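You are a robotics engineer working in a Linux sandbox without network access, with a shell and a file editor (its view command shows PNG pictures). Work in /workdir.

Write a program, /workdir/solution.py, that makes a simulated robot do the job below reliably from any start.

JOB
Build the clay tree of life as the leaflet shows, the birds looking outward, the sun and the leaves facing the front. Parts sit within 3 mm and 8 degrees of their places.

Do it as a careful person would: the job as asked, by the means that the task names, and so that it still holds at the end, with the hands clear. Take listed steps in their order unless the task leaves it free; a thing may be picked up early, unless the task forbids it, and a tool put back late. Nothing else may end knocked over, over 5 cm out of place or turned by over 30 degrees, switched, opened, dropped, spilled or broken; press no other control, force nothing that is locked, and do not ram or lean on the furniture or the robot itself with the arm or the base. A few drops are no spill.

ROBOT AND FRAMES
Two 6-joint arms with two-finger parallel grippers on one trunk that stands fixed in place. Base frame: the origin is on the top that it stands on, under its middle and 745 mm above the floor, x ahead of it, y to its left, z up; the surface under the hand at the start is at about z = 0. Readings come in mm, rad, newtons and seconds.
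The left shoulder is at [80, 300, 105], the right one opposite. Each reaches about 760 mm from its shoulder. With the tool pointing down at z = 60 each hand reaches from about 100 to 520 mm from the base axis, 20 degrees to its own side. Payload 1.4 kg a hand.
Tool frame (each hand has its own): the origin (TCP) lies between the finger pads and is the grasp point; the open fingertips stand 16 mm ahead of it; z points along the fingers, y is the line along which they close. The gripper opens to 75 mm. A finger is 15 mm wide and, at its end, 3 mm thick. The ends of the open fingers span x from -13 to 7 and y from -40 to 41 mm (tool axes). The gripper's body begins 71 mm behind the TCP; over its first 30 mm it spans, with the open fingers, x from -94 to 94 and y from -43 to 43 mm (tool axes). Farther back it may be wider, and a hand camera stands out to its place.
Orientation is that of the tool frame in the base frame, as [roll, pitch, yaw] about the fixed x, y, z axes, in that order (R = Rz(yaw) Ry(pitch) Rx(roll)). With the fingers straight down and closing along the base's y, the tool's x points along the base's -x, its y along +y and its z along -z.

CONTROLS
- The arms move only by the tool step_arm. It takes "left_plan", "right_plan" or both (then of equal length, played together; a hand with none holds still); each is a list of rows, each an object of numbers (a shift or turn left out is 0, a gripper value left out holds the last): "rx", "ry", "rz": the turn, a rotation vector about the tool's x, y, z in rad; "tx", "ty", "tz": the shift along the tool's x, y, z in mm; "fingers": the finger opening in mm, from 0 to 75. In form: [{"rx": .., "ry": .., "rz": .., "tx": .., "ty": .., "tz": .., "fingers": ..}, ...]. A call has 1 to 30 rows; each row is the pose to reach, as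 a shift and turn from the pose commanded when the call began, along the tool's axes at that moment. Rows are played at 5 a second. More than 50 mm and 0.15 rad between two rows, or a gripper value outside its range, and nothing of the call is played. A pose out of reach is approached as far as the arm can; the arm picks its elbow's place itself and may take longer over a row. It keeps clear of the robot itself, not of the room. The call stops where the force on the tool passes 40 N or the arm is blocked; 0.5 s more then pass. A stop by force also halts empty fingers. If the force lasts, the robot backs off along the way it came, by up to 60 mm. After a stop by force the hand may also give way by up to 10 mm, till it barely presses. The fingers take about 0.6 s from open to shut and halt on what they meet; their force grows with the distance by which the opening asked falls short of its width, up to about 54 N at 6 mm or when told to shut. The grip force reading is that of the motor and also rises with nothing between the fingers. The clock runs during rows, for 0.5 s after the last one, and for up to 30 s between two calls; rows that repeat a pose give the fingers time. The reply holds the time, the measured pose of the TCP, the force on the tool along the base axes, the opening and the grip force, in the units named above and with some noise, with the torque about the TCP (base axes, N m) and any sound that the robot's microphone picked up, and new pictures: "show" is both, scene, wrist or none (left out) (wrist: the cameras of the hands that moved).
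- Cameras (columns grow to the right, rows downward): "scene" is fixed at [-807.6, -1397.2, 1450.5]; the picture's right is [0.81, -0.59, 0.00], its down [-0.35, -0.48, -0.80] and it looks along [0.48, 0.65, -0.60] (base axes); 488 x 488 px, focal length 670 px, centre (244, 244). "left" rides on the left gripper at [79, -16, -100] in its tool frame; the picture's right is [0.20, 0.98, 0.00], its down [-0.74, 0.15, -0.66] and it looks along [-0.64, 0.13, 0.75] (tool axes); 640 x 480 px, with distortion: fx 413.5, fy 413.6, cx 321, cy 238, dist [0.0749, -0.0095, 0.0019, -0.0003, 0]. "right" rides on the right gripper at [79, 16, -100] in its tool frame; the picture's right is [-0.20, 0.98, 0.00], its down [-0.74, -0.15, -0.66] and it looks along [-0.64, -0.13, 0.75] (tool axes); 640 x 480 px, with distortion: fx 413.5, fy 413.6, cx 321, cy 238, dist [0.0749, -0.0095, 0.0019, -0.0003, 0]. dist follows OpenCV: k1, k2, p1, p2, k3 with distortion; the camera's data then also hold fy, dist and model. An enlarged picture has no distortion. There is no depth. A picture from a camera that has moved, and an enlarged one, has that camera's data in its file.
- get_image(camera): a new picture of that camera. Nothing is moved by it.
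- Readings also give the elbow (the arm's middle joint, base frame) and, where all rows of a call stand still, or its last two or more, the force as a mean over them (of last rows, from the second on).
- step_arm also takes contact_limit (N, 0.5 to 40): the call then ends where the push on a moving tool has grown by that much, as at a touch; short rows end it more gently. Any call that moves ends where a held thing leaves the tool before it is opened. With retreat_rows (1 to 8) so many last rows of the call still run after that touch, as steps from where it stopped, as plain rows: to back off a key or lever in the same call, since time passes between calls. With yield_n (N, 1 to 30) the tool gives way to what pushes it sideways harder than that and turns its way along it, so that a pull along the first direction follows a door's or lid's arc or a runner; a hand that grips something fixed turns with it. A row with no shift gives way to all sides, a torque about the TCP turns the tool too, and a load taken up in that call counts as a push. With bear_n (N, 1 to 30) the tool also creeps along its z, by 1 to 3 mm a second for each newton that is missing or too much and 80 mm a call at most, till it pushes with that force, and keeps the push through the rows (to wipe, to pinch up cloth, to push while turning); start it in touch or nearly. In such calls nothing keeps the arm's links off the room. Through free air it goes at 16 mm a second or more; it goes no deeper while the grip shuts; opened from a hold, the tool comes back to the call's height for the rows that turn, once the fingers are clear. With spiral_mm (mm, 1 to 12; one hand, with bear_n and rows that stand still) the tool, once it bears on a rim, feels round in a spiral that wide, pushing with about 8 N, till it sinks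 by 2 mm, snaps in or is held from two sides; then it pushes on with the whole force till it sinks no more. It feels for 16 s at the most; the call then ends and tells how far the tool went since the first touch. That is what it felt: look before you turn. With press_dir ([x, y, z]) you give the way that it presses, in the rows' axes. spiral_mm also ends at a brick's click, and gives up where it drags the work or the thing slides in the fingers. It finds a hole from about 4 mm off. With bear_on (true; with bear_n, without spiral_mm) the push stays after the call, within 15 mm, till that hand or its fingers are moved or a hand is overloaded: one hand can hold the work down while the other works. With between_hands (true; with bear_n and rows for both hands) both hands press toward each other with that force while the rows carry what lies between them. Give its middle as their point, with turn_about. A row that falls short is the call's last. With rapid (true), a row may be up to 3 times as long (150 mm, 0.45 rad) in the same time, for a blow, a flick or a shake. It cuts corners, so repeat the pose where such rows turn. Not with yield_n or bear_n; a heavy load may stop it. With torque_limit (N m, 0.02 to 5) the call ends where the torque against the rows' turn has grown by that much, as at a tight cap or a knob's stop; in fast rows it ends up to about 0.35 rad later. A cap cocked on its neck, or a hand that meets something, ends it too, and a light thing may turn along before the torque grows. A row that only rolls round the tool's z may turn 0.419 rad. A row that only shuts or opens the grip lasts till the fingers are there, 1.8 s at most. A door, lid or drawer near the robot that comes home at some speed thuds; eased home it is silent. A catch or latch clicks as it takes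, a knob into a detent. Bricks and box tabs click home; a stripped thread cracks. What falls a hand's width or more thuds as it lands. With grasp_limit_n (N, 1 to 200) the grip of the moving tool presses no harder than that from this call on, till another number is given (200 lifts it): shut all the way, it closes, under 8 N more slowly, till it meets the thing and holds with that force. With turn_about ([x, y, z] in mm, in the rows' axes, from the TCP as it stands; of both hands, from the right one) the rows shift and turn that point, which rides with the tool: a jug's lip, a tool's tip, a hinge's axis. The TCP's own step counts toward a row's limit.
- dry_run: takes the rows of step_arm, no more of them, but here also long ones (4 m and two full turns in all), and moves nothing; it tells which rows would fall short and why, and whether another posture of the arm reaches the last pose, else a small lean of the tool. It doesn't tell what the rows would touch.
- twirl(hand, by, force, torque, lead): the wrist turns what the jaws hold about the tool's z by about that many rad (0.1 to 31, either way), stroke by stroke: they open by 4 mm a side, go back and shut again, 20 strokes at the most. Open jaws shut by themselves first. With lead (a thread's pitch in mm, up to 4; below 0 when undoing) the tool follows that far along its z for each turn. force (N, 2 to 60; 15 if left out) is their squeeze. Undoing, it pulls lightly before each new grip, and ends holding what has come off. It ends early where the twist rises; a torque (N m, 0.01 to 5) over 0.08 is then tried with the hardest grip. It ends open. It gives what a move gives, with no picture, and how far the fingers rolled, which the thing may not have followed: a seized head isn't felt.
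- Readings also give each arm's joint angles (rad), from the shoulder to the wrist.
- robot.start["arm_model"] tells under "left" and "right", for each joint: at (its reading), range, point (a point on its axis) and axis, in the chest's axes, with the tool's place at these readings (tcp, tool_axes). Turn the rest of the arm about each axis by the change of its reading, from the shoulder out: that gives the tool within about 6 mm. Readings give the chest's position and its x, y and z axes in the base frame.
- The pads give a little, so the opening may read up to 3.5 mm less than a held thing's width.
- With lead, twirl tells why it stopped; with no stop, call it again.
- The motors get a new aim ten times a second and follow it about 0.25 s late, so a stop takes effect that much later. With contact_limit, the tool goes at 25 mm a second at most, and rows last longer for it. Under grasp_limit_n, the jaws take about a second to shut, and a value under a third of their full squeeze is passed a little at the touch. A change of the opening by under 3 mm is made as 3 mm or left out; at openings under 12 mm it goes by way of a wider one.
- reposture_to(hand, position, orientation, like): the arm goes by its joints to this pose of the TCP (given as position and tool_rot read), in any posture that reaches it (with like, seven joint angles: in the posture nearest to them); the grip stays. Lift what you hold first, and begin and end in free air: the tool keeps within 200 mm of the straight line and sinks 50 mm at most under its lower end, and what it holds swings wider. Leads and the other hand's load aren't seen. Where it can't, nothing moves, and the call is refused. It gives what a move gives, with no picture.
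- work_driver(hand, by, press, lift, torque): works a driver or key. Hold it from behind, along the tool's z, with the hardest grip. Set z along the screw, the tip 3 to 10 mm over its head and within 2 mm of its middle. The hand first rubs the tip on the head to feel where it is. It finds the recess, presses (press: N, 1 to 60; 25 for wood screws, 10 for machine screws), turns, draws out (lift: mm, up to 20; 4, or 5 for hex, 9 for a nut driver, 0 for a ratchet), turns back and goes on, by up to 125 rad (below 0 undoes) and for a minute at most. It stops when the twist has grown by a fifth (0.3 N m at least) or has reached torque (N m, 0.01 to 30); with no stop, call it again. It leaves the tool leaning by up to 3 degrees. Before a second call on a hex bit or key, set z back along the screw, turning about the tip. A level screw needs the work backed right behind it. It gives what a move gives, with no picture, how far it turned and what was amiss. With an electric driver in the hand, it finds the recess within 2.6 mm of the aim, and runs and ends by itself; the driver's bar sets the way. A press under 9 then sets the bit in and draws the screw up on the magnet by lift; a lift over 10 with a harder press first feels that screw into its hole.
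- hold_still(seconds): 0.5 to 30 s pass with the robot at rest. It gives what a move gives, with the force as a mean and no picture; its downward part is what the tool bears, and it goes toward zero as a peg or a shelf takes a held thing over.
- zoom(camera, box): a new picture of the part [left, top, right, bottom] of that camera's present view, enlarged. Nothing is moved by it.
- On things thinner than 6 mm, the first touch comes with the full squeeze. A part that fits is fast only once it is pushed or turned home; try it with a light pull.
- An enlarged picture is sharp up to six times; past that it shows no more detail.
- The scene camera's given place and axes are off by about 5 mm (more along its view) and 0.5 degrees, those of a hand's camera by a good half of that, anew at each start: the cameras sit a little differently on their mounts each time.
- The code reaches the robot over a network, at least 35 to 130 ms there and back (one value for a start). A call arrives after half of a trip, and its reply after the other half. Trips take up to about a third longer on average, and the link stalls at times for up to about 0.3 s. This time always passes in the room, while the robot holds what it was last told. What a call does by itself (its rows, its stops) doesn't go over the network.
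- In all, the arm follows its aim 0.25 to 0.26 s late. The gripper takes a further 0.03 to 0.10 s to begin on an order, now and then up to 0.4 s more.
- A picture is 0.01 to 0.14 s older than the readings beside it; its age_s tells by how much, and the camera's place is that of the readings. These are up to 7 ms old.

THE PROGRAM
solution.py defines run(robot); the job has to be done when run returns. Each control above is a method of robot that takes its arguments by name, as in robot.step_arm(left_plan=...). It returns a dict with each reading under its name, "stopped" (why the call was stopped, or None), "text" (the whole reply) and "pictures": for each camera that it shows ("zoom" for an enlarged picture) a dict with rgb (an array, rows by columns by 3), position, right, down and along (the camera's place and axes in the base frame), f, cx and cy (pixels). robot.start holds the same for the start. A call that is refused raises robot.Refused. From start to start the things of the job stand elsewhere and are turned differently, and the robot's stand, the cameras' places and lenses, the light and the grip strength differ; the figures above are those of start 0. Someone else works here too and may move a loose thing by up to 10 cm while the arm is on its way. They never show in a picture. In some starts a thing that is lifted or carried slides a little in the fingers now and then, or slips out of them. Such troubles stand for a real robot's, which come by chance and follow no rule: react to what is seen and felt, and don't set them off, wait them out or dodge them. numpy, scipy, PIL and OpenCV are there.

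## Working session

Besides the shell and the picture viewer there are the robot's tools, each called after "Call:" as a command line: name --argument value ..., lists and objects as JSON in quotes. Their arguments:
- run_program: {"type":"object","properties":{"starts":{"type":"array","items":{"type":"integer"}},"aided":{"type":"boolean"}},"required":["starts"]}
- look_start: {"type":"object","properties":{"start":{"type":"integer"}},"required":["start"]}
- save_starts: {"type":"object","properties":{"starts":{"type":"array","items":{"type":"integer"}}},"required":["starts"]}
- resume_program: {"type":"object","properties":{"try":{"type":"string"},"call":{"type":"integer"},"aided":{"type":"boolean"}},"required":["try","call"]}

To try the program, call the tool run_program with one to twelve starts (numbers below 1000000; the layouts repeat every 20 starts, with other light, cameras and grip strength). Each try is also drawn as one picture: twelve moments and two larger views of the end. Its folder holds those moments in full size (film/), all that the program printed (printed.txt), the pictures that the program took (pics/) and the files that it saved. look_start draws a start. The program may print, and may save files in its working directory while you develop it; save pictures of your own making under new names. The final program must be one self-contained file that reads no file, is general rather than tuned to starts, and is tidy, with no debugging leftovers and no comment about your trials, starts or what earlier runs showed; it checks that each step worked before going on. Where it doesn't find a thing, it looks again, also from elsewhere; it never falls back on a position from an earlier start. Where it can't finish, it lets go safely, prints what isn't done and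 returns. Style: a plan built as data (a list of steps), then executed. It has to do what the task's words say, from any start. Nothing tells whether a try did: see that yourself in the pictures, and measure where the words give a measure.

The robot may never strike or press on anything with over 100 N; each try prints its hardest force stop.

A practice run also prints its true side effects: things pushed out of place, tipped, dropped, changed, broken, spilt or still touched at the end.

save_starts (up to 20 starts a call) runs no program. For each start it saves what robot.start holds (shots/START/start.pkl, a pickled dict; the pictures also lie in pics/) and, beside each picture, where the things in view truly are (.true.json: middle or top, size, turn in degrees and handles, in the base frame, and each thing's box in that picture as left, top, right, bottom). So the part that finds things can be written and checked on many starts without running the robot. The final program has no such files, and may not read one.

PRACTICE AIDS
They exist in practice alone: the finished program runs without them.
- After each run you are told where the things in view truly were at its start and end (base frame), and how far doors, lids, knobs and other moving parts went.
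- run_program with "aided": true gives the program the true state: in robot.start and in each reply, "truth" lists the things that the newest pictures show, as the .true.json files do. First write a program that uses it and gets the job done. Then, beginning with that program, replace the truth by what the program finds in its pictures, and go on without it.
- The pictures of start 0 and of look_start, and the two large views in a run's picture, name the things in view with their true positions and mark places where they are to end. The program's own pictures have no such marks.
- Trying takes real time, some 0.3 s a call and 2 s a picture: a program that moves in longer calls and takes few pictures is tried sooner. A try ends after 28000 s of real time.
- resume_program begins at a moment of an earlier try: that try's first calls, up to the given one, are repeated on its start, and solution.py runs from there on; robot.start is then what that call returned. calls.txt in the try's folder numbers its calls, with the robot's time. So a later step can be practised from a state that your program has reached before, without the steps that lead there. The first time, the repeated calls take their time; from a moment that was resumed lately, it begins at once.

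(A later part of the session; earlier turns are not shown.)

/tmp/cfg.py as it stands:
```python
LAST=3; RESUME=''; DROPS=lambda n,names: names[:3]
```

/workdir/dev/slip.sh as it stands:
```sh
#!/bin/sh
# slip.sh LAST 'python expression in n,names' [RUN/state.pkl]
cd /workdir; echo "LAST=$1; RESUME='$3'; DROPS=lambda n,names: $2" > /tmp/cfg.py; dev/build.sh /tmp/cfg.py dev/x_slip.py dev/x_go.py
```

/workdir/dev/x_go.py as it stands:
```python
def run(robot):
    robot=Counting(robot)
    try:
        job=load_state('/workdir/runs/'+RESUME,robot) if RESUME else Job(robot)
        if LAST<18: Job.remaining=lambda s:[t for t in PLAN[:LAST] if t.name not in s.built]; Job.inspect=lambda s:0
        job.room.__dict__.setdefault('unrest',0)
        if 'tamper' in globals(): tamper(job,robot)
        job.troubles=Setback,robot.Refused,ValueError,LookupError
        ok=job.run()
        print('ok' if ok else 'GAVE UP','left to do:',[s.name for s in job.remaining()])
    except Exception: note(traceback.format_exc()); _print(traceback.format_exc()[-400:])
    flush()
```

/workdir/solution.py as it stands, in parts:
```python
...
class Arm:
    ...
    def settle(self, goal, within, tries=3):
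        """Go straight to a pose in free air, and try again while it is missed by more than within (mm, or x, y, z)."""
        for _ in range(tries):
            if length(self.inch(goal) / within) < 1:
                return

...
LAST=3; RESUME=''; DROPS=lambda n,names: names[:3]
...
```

```bash
cd /workdir
timeout 550 dev/py sim.py 021_start56/state_0.pkl 2>&1 | cut -c1-150 | tail -22
dev/slip.sh 18 '[names[k] for k in [(3,9),(4,11),(5,10),(6,14),(7,13),(8,16),(9,15),(10,17),(11,12),(3,16),(4,15),(2,14)][n%12]]'; tail -15 solution.py | head -3; rm -rf runs/*/pics; df -h /workdir | tail -1
```

```text
pear          [331. 385.  15.] left  yaw 95 pitch 35 w24 at[0, 0, 13] cost 6.9 tilt 0 watcher [-142. -214.  112.] angle 81 (4s)
apple         [ 331. -303.   16.] right yaw -73 pitch 35 w26 at[0, -1, 12] cost 7.7 tilt 1 watcher [-81. 244. 111.] angle 91 (3s)
long bough    [460. 295.   0.] left  yaw -75 pitch 45 w37 at[0, 1, 15] cost 5.2 tilt 0 watcher [-230. -115.  112.] angle 86 (2s)
leaf          [331. 269.  17.] left  yaw -90 pitch 40 w8 at[0, 1, 24] cost 2.6 tilt 1 watcher [-203. -165.   99.] angle 103 (1s)
leaf          [ 246. -303.   18.] right yaw 91 pitch 10 w8 at[0, -1, 25] cost 10.8 tilt 0 STOP peg rack [ 246. -303.] tilt 0 watcher [-101.  305.  139
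leaf          [ 246. -303.   16.] right yaw -90 pitch 25 w8 at[0, -1, 25] cost 3.9 tilt 0 watcher [-230.  115.  111.] angle 86 (1s)
pink flower   [246. 327.  17.] left  yaw -75 pitch 25 w33 at[0, -1, 16] cost 1.9 tilt 0 watcher [-208. -158.  100.] angle 96 (3s)
pink flower   [ 331. -187.   18.] right yaw 105 pitch 25 w33 at[0, 1, 16] cost 1.7 tilt 0 watcher [-230.  115.  111.] angle 96 (4s)
holder        [246. 269.  16.] left  yaw -60 pitch 25 w24 at[-1, 2, 23] cost 1.3 tilt 0 watcher [-192. -170.  112.] angle 77 (4s)
holder        [ 331. -245.   16.] right yaw 74 pitch 25 w24 at[0, -2, 23] cost 1.8 tilt 0 watcher [-192.  171.  111.] angle 86 (6s)
bead          [331. 444.  -1.] left  yaw 106 pitch 35 w40 at[-1, 3, 15] cost 5.3 tilt 0 watcher [   5. -265.   92.] angle 75 (3s)
short bough   [ 461. -279.   -0.] right yaw 50 pitch 30 w37 at[-1, -1, 15] cost 7.8 tilt 0 watcher [-192.  171.  111.] angle 72 (3s)
sun           [ 331. -361.   -0.] right yaw 91 pitch 5 w14 at[0, -1, 42] cost 10.5 tilt 0 STOP mat [246. -92.] tilt 0 (8s)
sun           [246. -92.   0.] left  yaw -90 pitch 40 w14 at[0, -2, 43] cost 2.8 tilt 0 watcher [-230. -115.  112.] angle 91 (2s)
yellow flower [246. 386.  16.] left  yaw 75 pitch 30 w33 at[0, 2, 16] cost 4.0 tilt 0 watcher [-192. -170.  112.] angle 89 (3s)
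yellow flower [ 246. -188.   18.] right yaw 105 pitch 30 w33 at[0, 2, 16] cost 3.1 tilt 1 watcher [-230.  115.  111.] angle 89 (2s)
bird          [331. 327.  17.] left  yaw 95 pitch 28 w21 at[0, 0, 16] cost 5.4 tilt 1 watcher [-204. -231.  167.] angle 92 (8s)
bird          [ 246. -245.   18.] left  yaw -90 pitch 35 w21 at[0, 0, 16] cost 3.0 tilt 0 watcher [-230. -115.  112.] angle 92 (3s)
candle        [246. 444.  -1.] left  yaw 1 pitch 40 w14 at[4, 0, 41] cost 3.7 tilt 0 watcher [-192. -170.  112.] angle 80 (5s)
candle        [ 246. -362.   -1.] right yaw -72 pitch 40 w14 at[2, -4, 41] cost 4.1 tilt 0 watcher [-192.  171.  111.] angle 101 (4s)
[((60, 0), 4), ((60, 2), 21), ((60, 3), 16), ((60, 4), 25), ((60, 5), 1), ((120, 4), 3), ((120, 7), 1)] 23.8 [1384]
            raise Setback('forced slip')
        return tr(s,arm,goal,fingers,check)
    Room.travel=travel
/dev/vda        252G  2.0G   80G   3% /
```

Call:
run_program --starts '[108,109,110,111,112,113,114,115,116,117,118,119]' --aided true

```text
start 108: the program ran to its end; ended at 3238 s after 1194 calls; force stops 0; side effects: none; picture: runs/023_start108/film.png
truly, at the start (base frame, mm): tree trunk middle [330.0, 95.0, 90.0], turned -90.0 degrees; long bough middle [460.0, 315.0, 35.0], turned -90.0 degrees; trunk bead middle [330.0, 462.0, 29.0], turned -90.0 degrees; short bough middle [460.0, -260.0, 32.0], turned -90.0 degrees; clay sun middle [330.0, -342.0, 47.0], turned -90.0 degrees; clay leaf middle [330.0, 289.0, 37.0], turned -90.0 degrees; pink clay flower middle [245.0, 346.0, 33.0], turned -90.0 degrees; candle holder middle [245.0, 288.0, 29.0], turned -90.0 degrees; yellow clay flower middle [245.0, 404.0, 33.0], turned -90.0 degrees; clay bird middle [330.0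, 347.0, 37.0], turned -90.0 degrees; thin candle middle [245.0, 462.0, 47.0], turned -90.0 degrees; clay leaf middle [245.0, -283.0, 37.0], turned -90.0 degrees; candle holder middle [330.0, -226.0, 29.0], turned -90.0 degrees; clay bird middle [245.0, -225.0, 37.0], turned -90.0 degrees; thin candle middle [245.0, -342.0, 47.0], turned -90.0 degrees; clay pear middle [330.0, 404.0, 33.0], turned -90.0 degrees
truly, at the end (base frame, mm): tree trunk middle [330.0, 95.0, 90.0], turned -90.0 degrees; long bough middle [332.0, 96.0, 95.0], turned -90.0 degrees; trunk bead middle [330.0, 462.0, 29.0], turned -90.0 degrees; short bough middle [460.0, -260.0, 32.0], turned -90.0 degrees; clay sun middle [330.0, -342.0, 47.0], turned -90.0 degrees; clay leaf middle [337.0, 195.0, 15.0], turned -133.0 degrees; pink clay flower middle [245.0, 346.0, 33.0], turned -90.0 degrees; candle holder middle [245.0, 288.0, 29.0], turned -90.0 degrees; yellow clay flower middle [245.0, 404.0, 33.0], turned -90.0 degrees; clay bird middle [330.0, 347.0, 37.0], turned -90.0 degrees; thin candle middle [245.0, 462.0, 47.0], turned -90.0 degrees; clay leaf middle [332.0, 152.0, 101.0], turned -91.0 degrees; pink clay flower middle [330.0, -168.0, 33.0], turned -90.0 degrees; candle holder middle [330.0, -226.0, 29.0], turned -90.0 degrees; yellow clay flower middle [245.0, -168.0, 33.0], turned -90.0 degrees; clay bird middle [245.0, -225.0, 37.0], turned -90.0 degrees
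GAVE UP left to do: ['right leaf', 'left pink flower', 'right pink flower', 'left holder', 'right holder', 'bead', 'short bough', 'sun', 'left yellow flower', 'right yellow flower', 'left bird', 'right bird', 'left candle', 'right candle']

start 109: the program ran to its end; ended at 3242 s after 1187 calls; force stops 0; side effects: none; picture: runs/023_start109/film.png
truly, at the start (base frame, mm): tree trunk middle [330.0, 95.0, 90.0], turned -90.0 degrees; long bough middle [460.0, 315.0, 35.0], turned -90.0 degrees; trunk bead middle [330.0, 462.0, 29.0], turned -90.0 degrees; short bough middle [460.0, -260.0, 32.0], turned -90.0 degrees; clay sun middle [330.0, -342.0, 47.0], turned -90.0 degrees; clay leaf middle [330.0, 289.0, 37.0], turned -90.0 degrees; pink clay flower middle [245.0, 346.0, 33.0], turned -90.0 degrees; candle holder middle [245.0, 288.0, 29.0], turned -90.0 degrees; yellow clay flower middle [245.0, 404.0, 33.0], turned -90.0 degrees; clay bird middle [330.0, 347.0, 37.0], turned -90.0 degrees; thin candle middle [245.0, 462.0, 47.0], turned -90.0 degrees; clay leaf middle [245.0, -283.0, 37.0], turned -90.0 degrees; candle holder middle [330.0, -226.0, 29.0], turned -90.0 degrees; clay bird middle [245.0, -225.0, 37.0], turned -90.0 degrees; thin candle middle [245.0, -342.0, 47.0], turned -90.0 degrees; clay pear middle [330.0, 404.0, 33.0], turned -90.0 degrees
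truly, at the end (base frame, mm): tree trunk middle [330.0, 95.0, 90.0], turned -90.0 degrees; long bough middle [332.0, 95.0, 95.0], turned -88.0 degrees; trunk bead middle [330.0, 462.0, 29.0], turned -90.0 degrees; short bough middle [460.0, -260.0, 32.0], turned -90.0 degrees; clay sun middle [330.0, -342.0, 47.0], turned -90.0 degrees; clay leaf middle [331.0, 150.0, 101.0], turned -89.0 degrees; pink clay flower middle [245.0, 346.0, 33.0], turned -90.0 degrees; candle holder middle [245.0, 288.0, 29.0], turned -90.0 degrees; yellow clay flower middle [245.0, 404.0, 33.0], turned -90.0 degrees; clay bird middle [330.0, 347.0, 37.0], turned -90.0 degrees; thin candle middle [245.0, 462.0, 47.0], turned -90.0 degrees; clay leaf middle [162.0, -320.0, 6.0], turned 104.0 degrees; pink clay flower middle [330.0, -168.0, 33.0], turned -90.0 degrees; candle holder middle [330.0, -226.0, 29.0], turned -90.0 degrees; yellow clay flower middle [245.0, -168.0, 33.0], turned -90.0 degrees; clay bird middle [245.0, -225.0, 37.0], turned -90.0 degrees
GAVE UP left to do: ['right leaf', 'left pink flower', 'right pink flower', 'left holder', 'right holder', 'bead', 'short bough', 'sun', 'left yellow flower', 'right yellow flower', 'left bird', 'right bird', 'left candle', 'right candle']

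start 110: the program did not end by itself; ended at 8212 s after 1984 calls; force stops 0; side effects: tree pink1 is still touched; picture: runs/023_start110/film.png
truly, at the start (base frame, mm): tree trunk middle [330.0, 95.0, 90.0], turned -90.0 degrees; long bough middle [460.0, 315.0, 35.0], turned -90.0 degrees; trunk bead middle [330.0, 462.0, 29.0], turned -90.0 degrees; short bough middle [460.0, -260.0, 32.0], turned -90.0 degrees; clay sun middle [330.0, -342.0, 47.0], turned -90.0 degrees; clay leaf middle [330.0, 289.0, 37.0], turned -90.0 degrees; pink clay flower middle [245.0, 346.0, 33.0], turned -90.0 degrees; candle holder middle [245.0, 288.0, 29.0], turned -90.0 degrees; yellow clay flower middle [245.0, 404.0, 33.0], turned -90.0 degrees; clay bird middle [330.0, 347.0, 37.0], turned -90.0 degrees; clay leaf middle [245.0, -283.0, 37.0], turned -90.0 degrees; pink clay flower middle [330.0, -168.0, 33.0], turned -90.0 degrees; candle holder middle [330.0, -226.0, 29.0], turned -90.0 degrees; clay bird middle [245.0, -225.0, 37.0], turned -90.0 degrees; thin candle middle [245.0, -342.0, 47.0], turned -90.0 degrees; clay pear middle [330.0, 404.0, 33.0], turned -90.0 degrees
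truly, at the end (base frame, mm): tree trunk middle [307.0, 100.0, 90.0], turned -83.0 degrees; long bough middle [310.0, 101.0, 95.0], turned -86.0 degrees; trunk bead middle [310.0, 464.0, 29.0], turned -89.0 degrees; short bough middle [447.0, -257.0, 32.0], turned -89.0 degrees; clay sun middle [318.0, -340.0, 47.0], turned -89.0 degrees; clay leaf middle [306.0, 156.0, 101.0], turned -87.0 degrees; pink clay flower middle [303.0, 200.0, 107.0], turned -179.0 degrees; candle holder middle [227.0, 289.0, 29.0], turned -89.0 degrees; yellow clay flower middle [226.0, 405.0, 33.0], turned -89.0 degrees; clay bird middle [311.0, 349.0, 37.0], turned -89.0 degrees; thin candle middle [225.0, 463.0, 47.0], turned -89.0 degrees; pink clay flower middle [315.0, 369.0, 272.0], turned 1.0 degrees; candle holder middle [317.0, -224.0, 29.0], turned -89.0 degrees; yellow clay flower middle [231.0, -167.0, 33.0], turned -89.0 degrees; clay bird middle [232.0, -224.0, 37.0], turned -89.0 degrees; thin candle middle [233.0, -341.0, 47.0], turned -89.0 degrees

start 111: the program ran to its end; ended at 3244 s after 1181 calls; force stops 0; side effects: none; picture: runs/023_start111/film.png
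truly, at the start (base frame, mm): tree trunk middle [330.0, 95.0, 90.0], turned -90.0 degrees; long bough middle [460.0, 315.0, 35.0], turned -90.0 degrees; trunk bead middle [330.0, 462.0, 29.0], turned -90.0 degrees; short bough middle [460.0, -260.0, 32.0], turned -90.0 degrees; clay sun middle [330.0, -342.0, 47.0], turned -90.0 degrees; clay leaf middle [330.0, 289.0, 37.0], turned -90.0 degrees; pink clay flower middle [245.0, 346.0, 33.0], turned -90.0 degrees; candle holder middle [245.0, 288.0, 29.0], turned -90.0 degrees; yellow clay flower middle [245.0, 404.0, 33.0], turned -90.0 degrees; clay bird middle [330.0, 347.0, 37.0], turned -90.0 degrees; thin candle middle [245.0, 462.0, 47.0], turned -90.0 degrees; clay leaf middle [245.0, -283.0, 37.0], turned -90.0 degrees; candle holder middle [330.0, -226.0, 29.0], turned -90.0 degrees; clay bird middle [245.0, -225.0, 37.0], turned -90.0 degrees; thin candle middle [245.0, -342.0, 47.0], turned -90.0 degrees; clay pear middle [330.0, 404.0, 33.0], turned -90.0 degrees
truly, at the end (base frame, mm): tree trunk middle [330.0, 95.0, 90.0], turned -90.0 degrees; long bough middle [332.0, 94.0, 95.0], turned -90.0 degrees; trunk bead middle [333.0, 96.0, 111.0], turned 160.0 degrees; short bough middle [333.0, 95.0, 154.0], turned -90.0 degrees; clay sun middle [332.0, 95.0, 191.0], turned -90.0 degrees; clay leaf middle [332.0, 150.0, 101.0], turned -90.0 degrees; pink clay flower middle [331.0, 194.0, 107.0], turned -102.0 degrees; candle holder middle [332.0, 242.0, 123.0], turned -88.0 degrees; yellow clay flower middle [332.0, 144.0, 165.0], turned 121.0 degrees; clay bird middle [332.0, 187.0, 187.0], turned 91.0 degrees; thin candle middle [331.0, 242.0, 163.0], turned -156.0 degrees; clay leaf middle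 [333.0, 40.0, 101.0], turned -90.0 degrees; pink clay flower middle [334.0, -6.0, 107.0], turned -149.0 degrees; candle holder middle [333.0, -53.0, 123.0], turned -75.0 degrees; yellow clay flower middle [333.0, 45.0, 165.0], turned -59.0 degrees; clay bird middle [334.0, 1.0, 187.0], turned -89.0 degrees
ok left to do: []

start 112: the program ran to its end; ended at 1604 s after 676 calls; force stops 0; side effects: tree upper is still touched; picture: runs/023_start112/film.png
truly, at the start (base frame, mm): tree trunk middle [330.0, 95.0, 90.0], turned -90.0 degrees; long bough middle [460.0, 315.0, 35.0], turned -90.0 degrees; trunk bead middle [330.0, 462.0, 29.0], turned -90.0 degrees; short bough middle [460.0, -260.0, 32.0], turned -90.0 degrees; clay sun middle [330.0, -342.0, 47.0], turned -90.0 degrees; clay leaf middle [330.0, 289.0, 37.0], turned -90.0 degrees; pink clay flower middle [245.0, 346.0, 33.0], turned -90.0 degrees; candle holder middle [245.0, 288.0, 29.0], turned -90.0 degrees; yellow clay flower middle [245.0, 404.0, 33.0], turned -90.0 degrees; clay bird middle [330.0, 347.0, 37.0], turned -90.0 degrees; thin candle middle [245.0, 462.0, 47.0], turned -90.0 degrees; clay leaf middle [245.0, -283.0, 37.0], turned -90.0 degrees; pink clay flower middle [330.0, -168.0, 33.0], turned -90.0 degrees; candle holder middle [330.0, -226.0, 29.0], turned -90.0 degrees; yellow clay flower middle [245.0, -168.0, 33.0], turned -90.0 degrees; clay bird middle [245.0, -225.0, 37.0], turned -90.0 degrees
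truly, at the end (base frame, mm): tree trunk middle [330.0, 95.0, 90.0], turned -90.0 degrees; long bough middle [333.0, 95.0, 95.0], turned -90.0 degrees; short bough middle [322.0, -364.0, 296.0], turned -154.0 degrees; clay sun middle [330.0, -342.0, 47.0], turned -90.0 degrees; pink clay flower middle [333.0, 195.0, 107.0], turned -107.0 degrees; candle holder middle [334.0, 243.0, 123.0], turned 71.0 degrees; yellow clay flower middle [245.0, 404.0, 33.0], turned -90.0 degrees; clay bird middle [330.0, 347.0, 37.0], turned -90.0 degrees; thin candle middle [245.0, 462.0, 47.0], turned -90.0 degrees; pink clay flower middle [332.0, -5.0, 107.0], turned -90.0 degrees; candle holder middle [332.0, -53.0, 123.0], turned -52.0 degrees; yellow clay flower middle [245.0, -168.0, 33.0], turned -90.0 degrees; clay bird middle [245.0, -225.0, 37.0], turned -90.0 degrees; thin candle middle [245.0, -342.0, 47.0], turned -90.0 degrees; clay apple middle [298.0, 55.0, 35.0], turned 29.0 degrees; teal t-shirt middle [326.0, -512.0, 36.0], its own corners (two of the hem, then the upper outer ends) [[331.0, -591.0, 5.0], [322.0, -519.0, 5.0], [424.0, -463.0, 5.0], [249.0, -567.0, 5.0]], the middle of its top edge [349.0, -428.0, 9.0], 21% lying open
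GAVE UP left to do: ['short bough', 'sun', 'left yellow flower', 'right yellow flower', 'left bird', 'right bird', 'left candle', 'right candle']

start 113: the program ran to its end; ended at 4922 s after 1825 calls; force stops 0; side effects: tree candle0 on the floor; picture: runs/023_start113/film.png
truly, at the start (base frame, mm): tree trunk middle [330.0, 95.0, 90.0], turned -90.0 degrees; long bough middle [460.0, 315.0, 35.0], turned -90.0 degrees; trunk bead middle [330.0, 462.0, 29.0], turned -90.0 degrees; short bough middle [460.0, -260.0, 32.0], turned -90.0 degrees; clay sun middle [330.0, -342.0, 47.0], turned -90.0 degrees; clay leaf middle [330.0, 289.0, 37.0], turned -90.0 degrees; pink clay flower middle [245.0, 346.0, 33.0], turned -90.0 degrees; candle holder middle [245.0, 288.0, 29.0], turned -90.0 degrees; yellow clay flower middle [245.0, 404.0, 33.0], turned -90.0 degrees; clay bird middle [330.0, 347.0, 37.0], turned -90.0 degrees; thin candle middle [245.0, 462.0, 47.0], turned -90.0 degrees; clay leaf middle [245.0, -283.0, 37.0], turned -90.0 degrees; yellow clay flower middle [245.0, -168.0, 33.0], turned -90.0 degrees; thin candle middle [245.0, -342.0, 47.0], turned -90.0 degrees; clay pear middle [330.0, 404.0, 33.0], turned -90.0 degrees; clay apple middle [330.0, -284.0, 31.0], turned -90.0 degrees
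truly, at the end (base frame, mm): tree trunk middle [330.0, 95.0, 90.0], turned -90.0 degrees; long bough middle [332.0, 95.0, 95.0], turned -90.0 degrees; trunk bead middle [331.0, 95.0, 111.0], turned 160.0 degrees; short bough middle [332.0, 95.0, 154.0], turned -90.0 degrees; clay sun middle [332.0, 95.0, 191.0], turned -91.0 degrees; clay leaf middle [333.0, 150.0, 101.0], turned -88.0 degrees; pink clay flower middle [332.0, 194.0, 107.0], turned -88.0 degrees; candle holder middle [332.0, 243.0, 123.0], turned -106.0 degrees; yellow clay flower middle [332.0, 145.0, 165.0], turned 120.0 degrees; clay bird middle [332.0, 187.0, 187.0], turned 91.0 degrees; clay leaf middle [332.0, 40.0, 101.0], turned -90.0 degrees; pink clay flower middle [332.0, -5.0, 107.0], turned -90.0 degrees; candle holder middle [332.0, -53.0, 123.0], turned -81.0 degrees; yellow clay flower middle [332.0, 45.0, 165.0], turned -102.0 degrees; clay bird middle [332.0, 1.0, 187.0], turned -90.0 degrees; thin candle middle [332.0, 243.0, 163.0], turned -66.0 degrees
GAVE UP left to do: ['right candle']

start 114: the program ran to its end; ended at 3952 s after 1448 calls; force stops 0; side effects: none; picture: runs/023_start114/film.png
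truly, at the start (base frame, mm): tree trunk middle [330.0, 95.0, 90.0], turned -90.0 degrees; long bough middle [460.0, 315.0, 35.0], turned -90.0 degrees; trunk bead middle [330.0, 462.0, 29.0], turned -90.0 degrees; short bough middle [460.0, -260.0, 32.0], turned -90.0 degrees; clay sun middle [330.0, -342.0, 47.0], turned -90.0 degrees; clay leaf middle [330.0, 289.0, 37.0], turned -90.0 degrees; pink clay flower middle [245.0, 346.0, 33.0], turned -90.0 degrees; candle holder middle [245.0, 288.0, 29.0], turned -90.0 degrees; yellow clay flower middle [245.0, 404.0, 33.0], turned -90.0 degrees; clay bird middle [330.0, 347.0, 37.0], turned -90.0 degrees; thin candle middle [245.0, 462.0, 47.0], turned -90.0 degrees; clay leaf middle [245.0, -283.0, 37.0], turned -90.0 degrees; pink clay flower middle [330.0, -168.0, 33.0], turned -90.0 degrees; candle holder middle [330.0, -226.0, 29.0], turned -90.0 degrees; yellow clay flower middle [245.0, -168.0, 33.0], turned -90.0 degrees; clay bird middle [245.0, -225.0, 37.0], turned -90.0 degrees
truly, at the end (base frame, mm): tree trunk middle [330.0, 95.0, 90.0], turned -90.0 degrees; long bough middle [333.0, 96.0, 95.0], turned -90.0 degrees; trunk bead middle [334.0, 211.0, 29.0], turned -175.0 degrees; short bough middle [460.0, -260.0, 32.0], turned -90.0 degrees; clay sun middle [330.0, -342.0, 47.0], turned -90.0 degrees; pink clay flower middle [332.0, 196.0, 107.0], turned -107.0 degrees; candle holder middle [332.0, 244.0, 123.0], turned -77.0 degrees; yellow clay flower middle [245.0, 404.0, 33.0], turned -90.0 degrees; clay bird middle [330.0, 347.0, 37.0], turned -90.0 degrees; thin candle middle [245.0, 462.0, 47.0], turned -90.0 degrees; clay leaf middle [333.0, 41.0, 101.0], turned -90.0 degrees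; pink clay flower middle [334.0, -4.0, 107.0], turned -89.0 degrees; candle holder middle [334.0, -52.0, 123.0], turned -83.0 degrees; yellow clay flower middle [245.0, -168.0, 33.0], turned -90.0 degrees; clay bird middle [245.0, -225.0, 37.0], turned -90.0 degrees; thin candle middle [245.0, -342.0, 47.0], turned -90.0 degrees
GAVE UP left to do: ['bead', 'short bough', 'sun', 'left yellow flower', 'right yellow flower', 'left bird', 'right bird', 'left candle', 'right candle']

start 115: the program ran to its end; ended at 4987 s after 1896 calls; force stops 0; side effects: none; picture: runs/023_start115/film.png
truly, at the start (base frame, mm): tree trunk middle [330.0, 95.0, 90.0], turned -90.0 degrees; long bough middle [460.0, 315.0, 35.0], turned -90.0 degrees; trunk bead middle [330.0, 462.0, 29.0], turned -90.0 degrees; short bough middle [460.0, -260.0, 32.0], turned -90.0 degrees; clay sun middle [330.0, -342.0, 47.0], turned -90.0 degrees; clay leaf middle [330.0, 289.0, 37.0], turned -90.0 degrees; pink clay flower middle [245.0, 346.0, 33.0], turned -90.0 degrees; candle holder middle [245.0, 288.0, 29.0], turned -90.0 degrees; yellow clay flower middle [245.0, 404.0, 33.0], turned -90.0 degrees; clay bird middle [330.0, 347.0, 37.0], turned -90.0 degrees; thin candle middle [245.0, 462.0, 47.0], turned -90.0 degrees; clay leaf middle [245.0, -283.0, 37.0], turned -90.0 degrees; pink clay flower middle [330.0, -168.0, 33.0], turned -90.0 degrees; candle holder middle [330.0, -226.0, 29.0], turned -90.0 degrees; yellow clay flower middle [245.0, -168.0, 33.0], turned -90.0 degrees; clay bird middle [245.0, -225.0, 37.0], turned -90.0 degrees
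truly, at the end (base frame, mm): tree trunk middle [313.0, 79.0, 90.0], turned -90.0 degrees; long bough middle [316.0, 79.0, 95.0], turned -90.0 degrees; trunk bead middle [316.0, 79.0, 111.0], turned 163.0 degrees; short bough middle [316.0, 80.0, 154.0], turned -90.0 degrees; clay sun middle [316.0, 80.0, 191.0], turned -89.0 degrees; clay leaf middle [317.0, 135.0, 101.0], turned -90.0 degrees; pink clay flower middle [317.0, 180.0, 107.0], turned -106.0 degrees; candle holder middle [316.0, 228.0, 123.0], turned -87.0 degrees; yellow clay flower middle [316.0, 130.0, 165.0], turned 118.0 degrees; clay bird middle [316.0, 173.0, 187.0], turned 90.0 degrees; thin candle middle [316.0, 227.0, 163.0], turned -161.0 degrees; clay leaf middle [317.0, 25.0, 101.0], turned -90.0 degrees; pink clay flower middle [317.0, -21.0, 107.0], turned -86.0 degrees; candle holder middle [316.0, -69.0, 123.0], turned -46.0 degrees; yellow clay flower middle [317.0, 30.0, 165.0], turned -105.0 degrees; clay bird middle [316.0, -13.0, 187.0], turned -89.0 degrees
GAVE UP left to do: ['right candle']

start 116: the program ran to its end; ended at 2947 s after 1095 calls; force stops 0; side effects: none; picture: runs/023_start116/film.png
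truly, at the start (base frame, mm): tree trunk middle [330.0, 95.0, 90.0], turned -90.0 degrees; long bough middle [460.0, 315.0, 35.0], turned -90.0 degrees; trunk bead middle [330.0, 462.0, 29.0], turned -90.0 degrees; short bough middle [460.0, -260.0, 32.0], turned -90.0 degrees; clay sun middle [330.0, -342.0, 47.0], turned -90.0 degrees; clay leaf middle [330.0, 289.0, 37.0], turned -90.0 degrees; pink clay flower middle [245.0, 346.0, 33.0], turned -90.0 degrees; candle holder middle [245.0, 288.0, 29.0], turned -90.0 degrees; yellow clay flower middle [245.0, 404.0, 33.0], turned -90.0 degrees; clay bird middle [330.0, 347.0, 37.0], turned -90.0 degrees; thin candle middle [245.0, 462.0, 47.0], turned -90.0 degrees; clay leaf middle [245.0, -283.0, 37.0], turned -90.0 degrees; pink clay flower middle [330.0, -168.0, 33.0], turned -90.0 degrees; candle holder middle [330.0, -226.0, 29.0], turned -90.0 degrees; yellow clay flower middle [245.0, -168.0, 33.0], turned -90.0 degrees; clay bird middle [245.0, -225.0, 37.0], turned -90.0 degrees
truly, at the end (base frame, mm): tree trunk middle [330.0, 95.0, 90.0], turned -90.0 degrees; long bough middle [333.0, 95.0, 95.0], turned -90.0 degrees; trunk bead middle [333.0, 94.0, 111.0], turned -163.0 degrees; short bough middle [333.0, 95.0, 154.0], turned -90.0 degrees; clay sun middle [333.0, 95.0, 191.0], turned -90.0 degrees; clay leaf middle [333.0, 151.0, 101.0], turned -90.0 degrees; pink clay flower middle [334.0, 194.0, 107.0], turned -106.0 degrees; candle holder middle [334.0, 243.0, 123.0], turned -88.0 degrees; yellow clay flower middle [333.0, 146.0, 165.0], turned -62.0 degrees; clay bird middle [332.0, 188.0, 187.0], turned 90.0 degrees; thin candle middle [333.0, 243.0, 163.0], turned -151.0 degrees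; clay leaf middle [333.0, 40.0, 101.0], turned -91.0 degrees; pink clay flower middle [333.0, -5.0, 107.0], turned -89.0 degrees; candle holder middle [332.0, -54.0, 123.0], turned -89.0 degrees; yellow clay flower middle [333.0, 45.0, 165.0], turned -58.0 degrees; clay bird middle [333.0, 2.0, 187.0], turned -90.0 degrees
ok left to do: []

start 117: the program ran to its end; ended at 2818 s after 1082 calls; force stops 0; side effects: none; picture: runs/023_start117/film.png
truly, at the start (base frame, mm): tree trunk middle [330.0, 95.0, 90.0], turned -90.0 degrees; long bough middle [460.0, 315.0, 35.0], turned -90.0 degrees; trunk bead middle [330.0, 462.0, 29.0], turned -90.0 degrees; short bough middle [460.0, -260.0, 32.0], turned -90.0 degrees; clay sun middle [330.0, -342.0, 47.0], turned -90.0 degrees; clay leaf middle [330.0, 289.0, 37.0], turned -90.0 degrees; pink clay flower middle [245.0, 346.0, 33.0], turned -90.0 degrees; candle holder middle [245.0, 288.0, 29.0], turned -90.0 degrees; yellow clay flower middle [245.0, 404.0, 33.0], turned -90.0 degrees; clay bird middle [330.0, 347.0, 37.0], turned -90.0 degrees; thin candle middle [245.0, 462.0, 47.0], turned -90.0 degrees; clay leaf middle [245.0, -283.0, 37.0], turned -90.0 degrees; pink clay flower middle [330.0, -168.0, 33.0], turned -90.0 degrees; candle holder middle [330.0, -226.0, 29.0], turned -90.0 degrees; yellow clay flower middle [245.0, -168.0, 33.0], turned -90.0 degrees; clay bird middle [245.0, -225.0, 37.0], turned -90.0 degrees
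truly, at the end (base frame, mm): tree trunk middle [330.0, 95.0, 90.0], turned -90.0 degrees; long bough middle [333.0, 95.0, 95.0], turned -90.0 degrees; trunk bead middle [333.0, 95.0, 111.0], turned 160.0 degrees; short bough middle [333.0, 95.0, 154.0], turned -90.0 degrees; clay sun middle [332.0, 95.0, 191.0], turned -90.0 degrees; clay leaf middle [333.0, 151.0, 101.0], turned -90.0 degrees; pink clay flower middle [333.0, 195.0, 107.0], turned -108.0 degrees; candle holder middle [332.0, 243.0, 123.0], turned -87.0 degrees; yellow clay flower middle [333.0, 145.0, 165.0], turned 120.0 degrees; clay bird middle [333.0, 188.0, 187.0], turned 90.0 degrees; thin candle middle [332.0, 244.0, 163.0], turned 42.0 degrees; clay leaf middle [333.0, 41.0, 101.0], turned -90.0 degrees; pink clay flower middle [333.0, -5.0, 107.0], turned -90.0 degrees; candle holder middle [333.0, -53.0, 123.0], turned -90.0 degrees; yellow clay flower middle [332.0, 45.0, 165.0], turned -105.0 degrees; clay bird middle [333.0, 2.0, 187.0], turned -90.0 degrees
ok left to do: []

start 118: the program ran to its end; ended at 3575 s after 1299 calls; force stops 0; side effects: none; picture: runs/023_start118/film.png
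truly, at the start (base frame, mm): tree trunk middle [330.0, 95.0, 90.0], turned -90.0 degrees; long bough middle [460.0, 315.0, 35.0], turned -90.0 degrees; trunk bead middle [330.0, 462.0, 29.0], turned -90.0 degrees; short bough middle [460.0, -260.0, 32.0], turned -90.0 degrees; clay sun middle [330.0, -342.0, 47.0], turned -90.0 degrees; clay leaf middle [330.0, 289.0, 37.0], turned -90.0 degrees; pink clay flower middle [245.0, 346.0, 33.0], turned -90.0 degrees; candle holder middle [245.0, 288.0, 29.0], turned -90.0 degrees; yellow clay flower middle [245.0, 404.0, 33.0], turned -90.0 degrees; clay bird middle [330.0, 347.0, 37.0], turned -90.0 degrees; clay leaf middle [245.0, -283.0, 37.0], turned -90.0 degrees; candle holder middle [330.0, -226.0, 29.0], turned -90.0 degrees; yellow clay flower middle [245.0, -168.0, 33.0], turned -90.0 degrees; thin candle middle [245.0, -342.0, 47.0], turned -90.0 degrees; clay pear middle [330.0, 404.0, 33.0], turned -90.0 degrees; clay apple middle [330.0, -284.0, 31.0], turned -90.0 degrees
truly, at the end (base frame, mm): tree trunk middle [330.0, 95.0, 90.0], turned -90.0 degrees; long bough middle [332.0, 95.0, 95.0], turned -90.0 degrees; trunk bead middle [333.0, 95.0, 111.0], turned 161.0 degrees; short bough middle [332.0, 95.0, 154.0], turned -91.0 degrees; clay sun middle [332.0, 95.0, 191.0], turned -90.0 degrees; clay leaf middle [333.0, 151.0, 101.0], turned -91.0 degrees; pink clay flower middle [333.0, 195.0, 107.0], turned -109.0 degrees; candle holder middle [333.0, 244.0, 123.0], turned -112.0 degrees; yellow clay flower middle [333.0, 145.0, 165.0], turned 118.0 degrees; clay bird middle [334.0, 188.0, 187.0], turned 89.0 degrees; thin candle middle [333.0, 243.0, 163.0], turned -161.0 degrees; clay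 leaf middle [332.0, 40.0, 101.0], turned 91.0 degrees; pink clay flower middle [332.0, -4.0, 107.0], turned -89.0 degrees; candle holder middle [331.0, -52.0, 123.0], turned -82.0 degrees; yellow clay flower middle [332.0, 45.0, 165.0], turned -59.0 degrees; clay bird middle [331.0, 1.0, 187.0], turned -90.0 degrees
ok left to do: []

start 119: the program ran to its end; ended at 2600 s after 990 calls; force stops 0; side effects: none; picture: runs/023_start119/film.png
truly, at the start (base frame, mm): tree trunk middle [330.0, 95.0, 90.0], turned -90.0 degrees; long bough middle [460.0, 315.0, 35.0], turned -90.0 degrees; trunk bead middle [330.0, 462.0, 29.0], turned -90.0 degrees; short bough middle [460.0, -260.0, 32.0], turned -90.0 degrees; clay sun middle [330.0, -342.0, 47.0], turned -90.0 degrees; clay leaf middle [330.0, 289.0, 37.0], turned -90.0 degrees; pink clay flower middle [245.0, 346.0, 33.0], turned -90.0 degrees; candle holder middle [245.0, 288.0, 29.0], turned -90.0 degrees; yellow clay flower middle [245.0, 404.0, 33.0], turned -90.0 degrees; clay bird middle [330.0, 347.0, 37.0], turned -90.0 degrees; thin candle middle [245.0, 462.0, 47.0], turned -90.0 degrees; clay leaf middle [245.0, -283.0, 37.0], turned -90.0 degrees; pink clay flower middle [330.0, -168.0, 33.0], turned -90.0 degrees; candle holder middle [330.0, -226.0, 29.0], turned -90.0 degrees; clay bird middle [245.0, -225.0, 37.0], turned -90.0 degrees; thin candle middle [245.0, -342.0, 47.0], turned -90.0 degrees
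truly, at the end (base frame, mm): tree trunk middle [330.0, 95.0, 90.0], turned -90.0 degrees; long bough middle [333.0, 95.0, 95.0], turned -90.0 degrees; trunk bead middle [332.0, 96.0, 111.0], turned 166.0 degrees; short bough middle [332.0, 95.0, 154.0], turned -90.0 degrees; clay sun middle [332.0, 95.0, 191.0], turned -90.0 degrees; clay leaf middle [333.0, 150.0, 101.0], turned -91.0 degrees; pink clay flower middle [334.0, 194.0, 107.0], turned -106.0 degrees; candle holder middle [333.0, 243.0, 123.0], turned -90.0 degrees; yellow clay flower middle [332.0, 146.0, 165.0], turned 120.0 degrees; clay bird middle [332.0, 189.0, 187.0], turned 90.0 degrees; thin candle middle [334.0, 243.0, 163.0], turned -161.0 degrees; clay leaf middle [333.0, 40.0, 101.0], turned -90.0 degrees; pink clay flower middle [332.0, -5.0, 107.0], turned -90.0 degrees; candle holder middle [332.0, -53.0, 123.0], turned -93.0 degrees; yellow clay flower middle [332.0, 45.0, 165.0], turned -104.0 degrees; clay bird middle [332.0, 2.0, 187.0], turned -89.0 degrees
ok left to do: []
```

```bash
cd /workdir
for s in 108 109 110 112; do echo "=== $s"; grep -E "DROP|PRINT|TAKE|REDIRECT|text|Error" runs/023_start$s/log.txt | awk '/DROP [a-z]/{f=1} f' | cut -c1-170 | awk '{k=$0; sub(/^\[[0-9]+\] */,"",k); if(k!=p) print; p=k}' | head -32; done
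```

```text
=== 108
[195] DROP left leaf at [380.2 189.5 166.5] 16 of 19
[196] text step_arm ['heard: thud']
[197] PRINT Setback: forced slip.
[262] TAKE leaf [265.8 -283.1  17.6] left yaw -89 w 8 at [-0.  0.8 24.4] pitch 40 roll 0 cost 5.17 lies 1.02 
[296] PRINT Setback: no hand can take the leaf.
[1194] PRINT GAVE UP left to do: ['right leaf', 'left pink flower', 'right pink flower', 'left holder', 'right holder', 'bead', 'short bough', 'sun', 'left yellow flower'
=== 109
[211] DROP right leaf at [233.4 -275.2 208.4] 25 of 47
[212] text step_arm ['heard: thud']
[213] PRINT Setback: forced slip.
[284] PRINT Setback: no hand can take the leaf.
[488] TAKE leaf [153.5 -301.2  -2.5] left yaw -76 w 50.00 at [-3.8 3.2 10.4] pitch 90 roll 90 cost 109.54 lies 90.54 
[490] PRINT Setback: the left arm finds no free way.
[492] TAKE leaf [153.5 -301.2  -2.5] left yaw -76 w 50.00 at [-3.8 5.2 10.4] pitch 90 roll 90 cost 109.64 lies 90.54 
[493] PRINT Setback: the left arm finds no free way.
[563] PRINT Setback: no hand can take the leaf.
[1187] PRINT GAVE UP left to do: ['right leaf', 'left pink flower', 'right pink flower', 'left holder', 'right holder', 'bead', 'short bough', 'sun', 'left yellow flower'
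=== 110
[277] DROP left pink flower at [330.2 176.7 165.6] 16 of 18
[279] PRINT Setback: forced slip.
[346] PRINT Setback: no hand can take the pink flower.
[475] TAKE pink flower [330.1 -187.5  18.1] left yaw -75 w 33 at [0.5 -2. 16.3] pitch 35 roll 0 cost 4.27 lies 0.75 
[588] PRINT Setback: the pink flower does not go onto its seat.
[591]  REDIRECT to long bough [328.7 177.8 85.6] tilt 3.65 cost 1.02
[689] PRINT Setback: the pink flower does not go onto its seat.
[760]  REDIRECT to long bough [321.3 175.7 92. ] tilt 0.00 cost 0.64
[860] PRINT Setback: the pink flower does not go onto its seat.
[863]  REDIRECT to long bough [322.9 177.1 87.6] tilt 2.48 cost 1.76
[958] PRINT Setback: the pink flower does not go onto its seat.
[1027]  REDIRECT to long bough [317.2 176.3 91.7] tilt 0.00 cost 0.53
[1128] PRINT Setback: the pink flower does not go onto its seat.
[1131]  REDIRECT to long bough [319. 178.8 85.4] tilt 3.60 cost 1.41
[1228] PRINT Setback: the pink flower does not go onto its seat.
[1297]  REDIRECT to long bough [306.6 176.1 91.8] tilt 0.00 cost 0.26
[1398] PRINT Setback: the pink flower does not go onto its seat.
[1401]  REDIRECT to long bough [310.7 178.8 85.6] tilt 3.45 cost 0.67
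[1498] PRINT Setback: the pink flower does not go onto its seat.
[1568]  REDIRECT to long bough [302.4 178.1 91.5] tilt 0.00 cost 1.33
[1668] PRINT Setback: the pink flower does not go onto its seat.
[1671]  REDIRECT to long bough [304.1 179.3 87.2] tilt 2.49 cost 0.80
[1766] PRINT Setback: the pink flower does not go onto its seat.
[1837]  REDIRECT to long bough [297.8 177.1 91.5] tilt 0.00 cost 1.52
[1937] PRINT Setback: the pink flower does not go onto its seat.
[1940]  REDIRECT to long bough [300.7 179.2 85.4] tilt 3.43 cost 2.52
[1948] PRINT Setback: the long bough is not where it was.
=== 112
[382] DROP left holder at [248.3 284.4 89.7] 1 of 14
[384] PRINT Setback: forced slip.
[454] TAKE holder [247.2 293.7 27.5] left yaw -44 w 26.00 at [-1.8 0. 21.2] pitch 45 roll 0 cost 3.34 lies 52.82 
[464]  REDIRECT to long bough [332.9 243.5 110. ] tilt 0.00 cost 0.63
[494] TAKE holder [330.4 -225.4  15.9] right yaw -29 w 24.50 at [-1.5 0.9 22.9] pitch 25 roll 0 cost 1.83 lies 0.33 
[530] TAKE bead [330.8 462.6 -0.1] left yaw 107 w 40 at [-0.7 2.5 14.5] pitch 35 roll 0 cost 4.94 lies 0.17 
[564] TAKE short bough [460.8 -259.7  0.1] right yaw 50 w 37 at [-0.9 -1. 15.5] pitch 25 roll 0 cost 6.68 lies 0.19 
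[596] PRINT Setback: the right arm cannot reach that far.
[676] PRINT GAVE UP left to do: ['short bough', 'sun', 'left yellow flower', 'right yellow flower', 'left bird', 'right bird', 'left candle', 'right candle']
```

```bash
cd /workdir; tail -12 runs/023_start110/log.txt | cut -c1-200; tail -5 runs/023_start110/calls.txt | cut -c1-200; cat runs/023_start110/printed.txt | tail; ls -la --time-style=full-iso runs/023_start110 | awk '{print $6,$7,$9}' | sort | tail -8; grep STATE runs/023_start110/log.txt | cut -c1-150 | tail -22; for s in 108 109 111 112 113 114 115 116 117 118 119; do echo $s $(grep STATE runs/023_start$s/log.txt | tail -1 | cut -c1-150); done
```

```text
[1948]  fit#5414 pink flower 0.36 d [1.3 1.6 -0.4] [1.1 -1.5 0.2]
[1948]  fit#5415 pink flower 0.26 d [-1.2 -0.9 -0.7] [0.  0.7 -0.1]
[1948]  fit#5416 pink flower 0.29 d [0.8 -0.4 0.5] [0.1 -0.6 0.1]
[1948]  fit#5417 pink flower 0.17 d [-3.2 -2.7 -1.5] [0.5 -0.3 -0.3]
[1948]  fit#5418 pink flower 0.23 d [1.3 -0.9 -0.7] [0.2 0.1 0.2]
[1948]  fit#5419 pink flower 0.13 d [0.8 0.4 0.6] [-0.1 -0.  0. ]
[1948]  fit#5420 long bough 0.15 d [1.8 3.2 1.8] [0.1 0. -0.8]
[1948]  fit#5421 long bough 0.16 d [5.6 2.5 2.5] [-0.1 -0.1 0.6]
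[1948]  fit#5422 long bough 0.06 d [3.3 1.8 0.1] [0.1 -0.  0.2]
[1948]  fit#5423 long bough 0.13 d [9.4 4.6 -0.3] [0.1 -0.1 0.6]
[1948] PRINT Setback: the long bough is not where it was.
[1948] STATE c1948 call 1948 real 27757 cpu 6807 {'reposture_to': 2, 'step_arm': 18431, 'get_image': 283, 'zoom': 878}
1980 8202.7 s step_arm
1981 8202.9 s get_image
1982 8206.2 s step_arm
1983 8206.4 s get_image
1984 8211.9 s step_arm
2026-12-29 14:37:34.200380810 state_c1937.pkl
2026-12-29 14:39:55.232374477 state_c1948.pkl
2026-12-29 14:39:55.236567474 truth.txt
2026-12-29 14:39:55.237166251 log.txt
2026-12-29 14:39:55.544374463 log.pkl
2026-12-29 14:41:56.128180049 pics
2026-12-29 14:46:34.512356545 film
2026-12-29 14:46:34.720356536 .
[264] STATE 5 call 264 real 1035 cpu 97 {'reposture_to': 2, 'step_arm': 654, 'get_image': 55, 'zoom': 66}
[279] STATE c279 call 279 real 1093 cpu 103 {'reposture_to': 2, 'step_arm': 701, 'get_image': 56, 'zoom': 67}
[346] STATE c346 call 346 real 1457 cpu 218 {'reposture_to': 2, 'step_arm': 817, 'get_image': 78, 'zoom': 67}
[346] STATE c346 call 346 real 1493 cpu 243 {'reposture_to': 2, 'step_arm': 817, 'get_image': 78, 'zoom': 67}
[475] STATE c475 call 475 real 3055 cpu 875 {'reposture_to': 2, 'step_arm': 1127, 'get_image': 129, 'zoom': 67}
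[588] STATE c588 call 588 real 5699 cpu 1235 {'reposture_to': 2, 'step_arm': 2888, 'get_image': 134, 'zoom': 127}
[689] STATE c689 call 689 real 7105 cpu 1433 {'reposture_to': 2, 'step_arm': 4037, 'get_image': 137, 'zoom': 179}
[759] STATE c759 call 759 real 8047 cpu 2092 {'reposture_to': 2, 'step_arm': 4297, 'get_image': 157, 'zoom': 179}
[860] STATE c860 call 860 real 9876 cpu 2355 {'reposture_to': 2, 'step_arm': 5763, 'get_image': 162, 'zoom': 267}
[958] STATE c958 call 958 real 12131 cpu 2764 {'reposture_to': 2, 'step_arm': 7524, 'get_image': 164, 'zoom': 327}
[1026] STATE c1026 call 1026 real 13176 cpu 3474 {'reposture_to': 2, 'step_arm': 7810, 'get_image': 186, 'zoom': 327}
[1128] STATE c1128 call 1128 real 15195 cpu 3774 {'reposture_to': 2, 'step_arm': 9434, 'get_image': 190, 'zoom': 422}
[1228] STATE c1228 call 1228 real 16682 cpu 3930 {'reposture_to': 2, 'step_arm': 10700, 'get_image': 194, 'zoom': 485}
[1296] STATE c1296 call 1296 real 17691 cpu 4645 {'reposture_to': 2, 'step_arm': 10973, 'get_image': 216, 'zoom': 485}
[1398] STATE c1398 call 1398 real 19563 cpu 4966 {'reposture_to': 2, 'step_arm': 12434, 'get_image': 220, 'zoom': 571}
[1498] STATE c1498 call 1498 real 21728 cpu 5336 {'reposture_to': 2, 'step_arm': 14170, 'get_image': 224, 'zoom': 629}
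[1567] STATE c1567 call 1567 real 22393 cpu 5720 {'reposture_to': 2, 'step_arm': 14431, 'get_image': 245, 'zoom': 629}
[1668] STATE c1668 call 1668 real 23688 cpu 5874 {'reposture_to': 2, 'step_arm': 15483, 'get_image': 249, 'zoom': 715}
[1766] STATE c1766 call 1766 real 25167 cpu 6063 {'reposture_to': 2, 'step_arm': 16706, 'get_image': 252, 'zoom': 783}
[1836] STATE c1836 call 1836 real 25880 cpu 6484 {'reposture_to': 2, 'step_arm': 16977, 'get_image': 274, 'zoom': 783}
[1937] STATE c1937 call 1937 real 27616 cpu 6784 {'reposture_to': 2, 'step_arm': 18324, 'get_image': 279, 'zoom': 870}
[1948] STATE c1948 call 1948 real 27757 cpu 6807 {'reposture_to': 2, 'step_arm': 18431, 'get_image': 283, 'zoom': 878}
108 [1190] STATE c1190 call 1190 real 3802 cpu 437 {'reposture_to': 1, 'step_arm': 2348, 'get_image': 394, 'zoom': 48}
109 [1183] STATE c1183 call 1183 real 3898 cpu 464 {'reposture_to': 1, 'step_arm': 2338, 'get_image': 429, 'zoom': 50}
111 [1181] STATE c1181 call 1181 real 6202 cpu 1045 {'reposture_to': 2, 'step_arm': 3418, 'get_image': 245, 'zoom': 264}
112 [672] STATE c672 call 672 real 2650 cpu 297 {'reposture_to': 1, 'step_arm': 1654, 'get_image': 116, 'zoom': 136}
113 [1821] STATE c1821 call 1821 real 7119 cpu 1255 {'reposture_to': 2, 'step_arm': 4075, 'get_image': 420, 'zoom': 193}
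114 [1444] STATE c1444 call 1444 real 5496 cpu 891 {'reposture_to': 1, 'step_arm': 3036, 'get_image': 383, 'zoom': 103}
115 [1892] STATE c1892 call 1892 real 7262 cpu 1248 {'reposture_to': 1, 'step_arm': 4217, 'get_image': 456, 'zoom': 205}
116 [1095] STATE c1095 call 1095 real 4774 cpu 605 {'reposture_to': 1, 'step_arm': 2898, 'get_image': 220, 'zoom': 231}
117 [1082] STATE c1082 call 1082 real 5096 cpu 775 {'reposture_to': 4, 'step_arm': 2811, 'get_image': 208, 'zoom': 220}
118 [1299] STATE c1299 call 1299 real 5878 cpu 848 {'reposture_to': 2, 'step_arm': 3537, 'get_image': 263, 'zoom': 260}
119 [990] STATE c990 call 990 real 4827 cpu 748 {'reposture_to': 1, 'step_arm': 2730, 'get_image': 183, 'zoom': 222}
```

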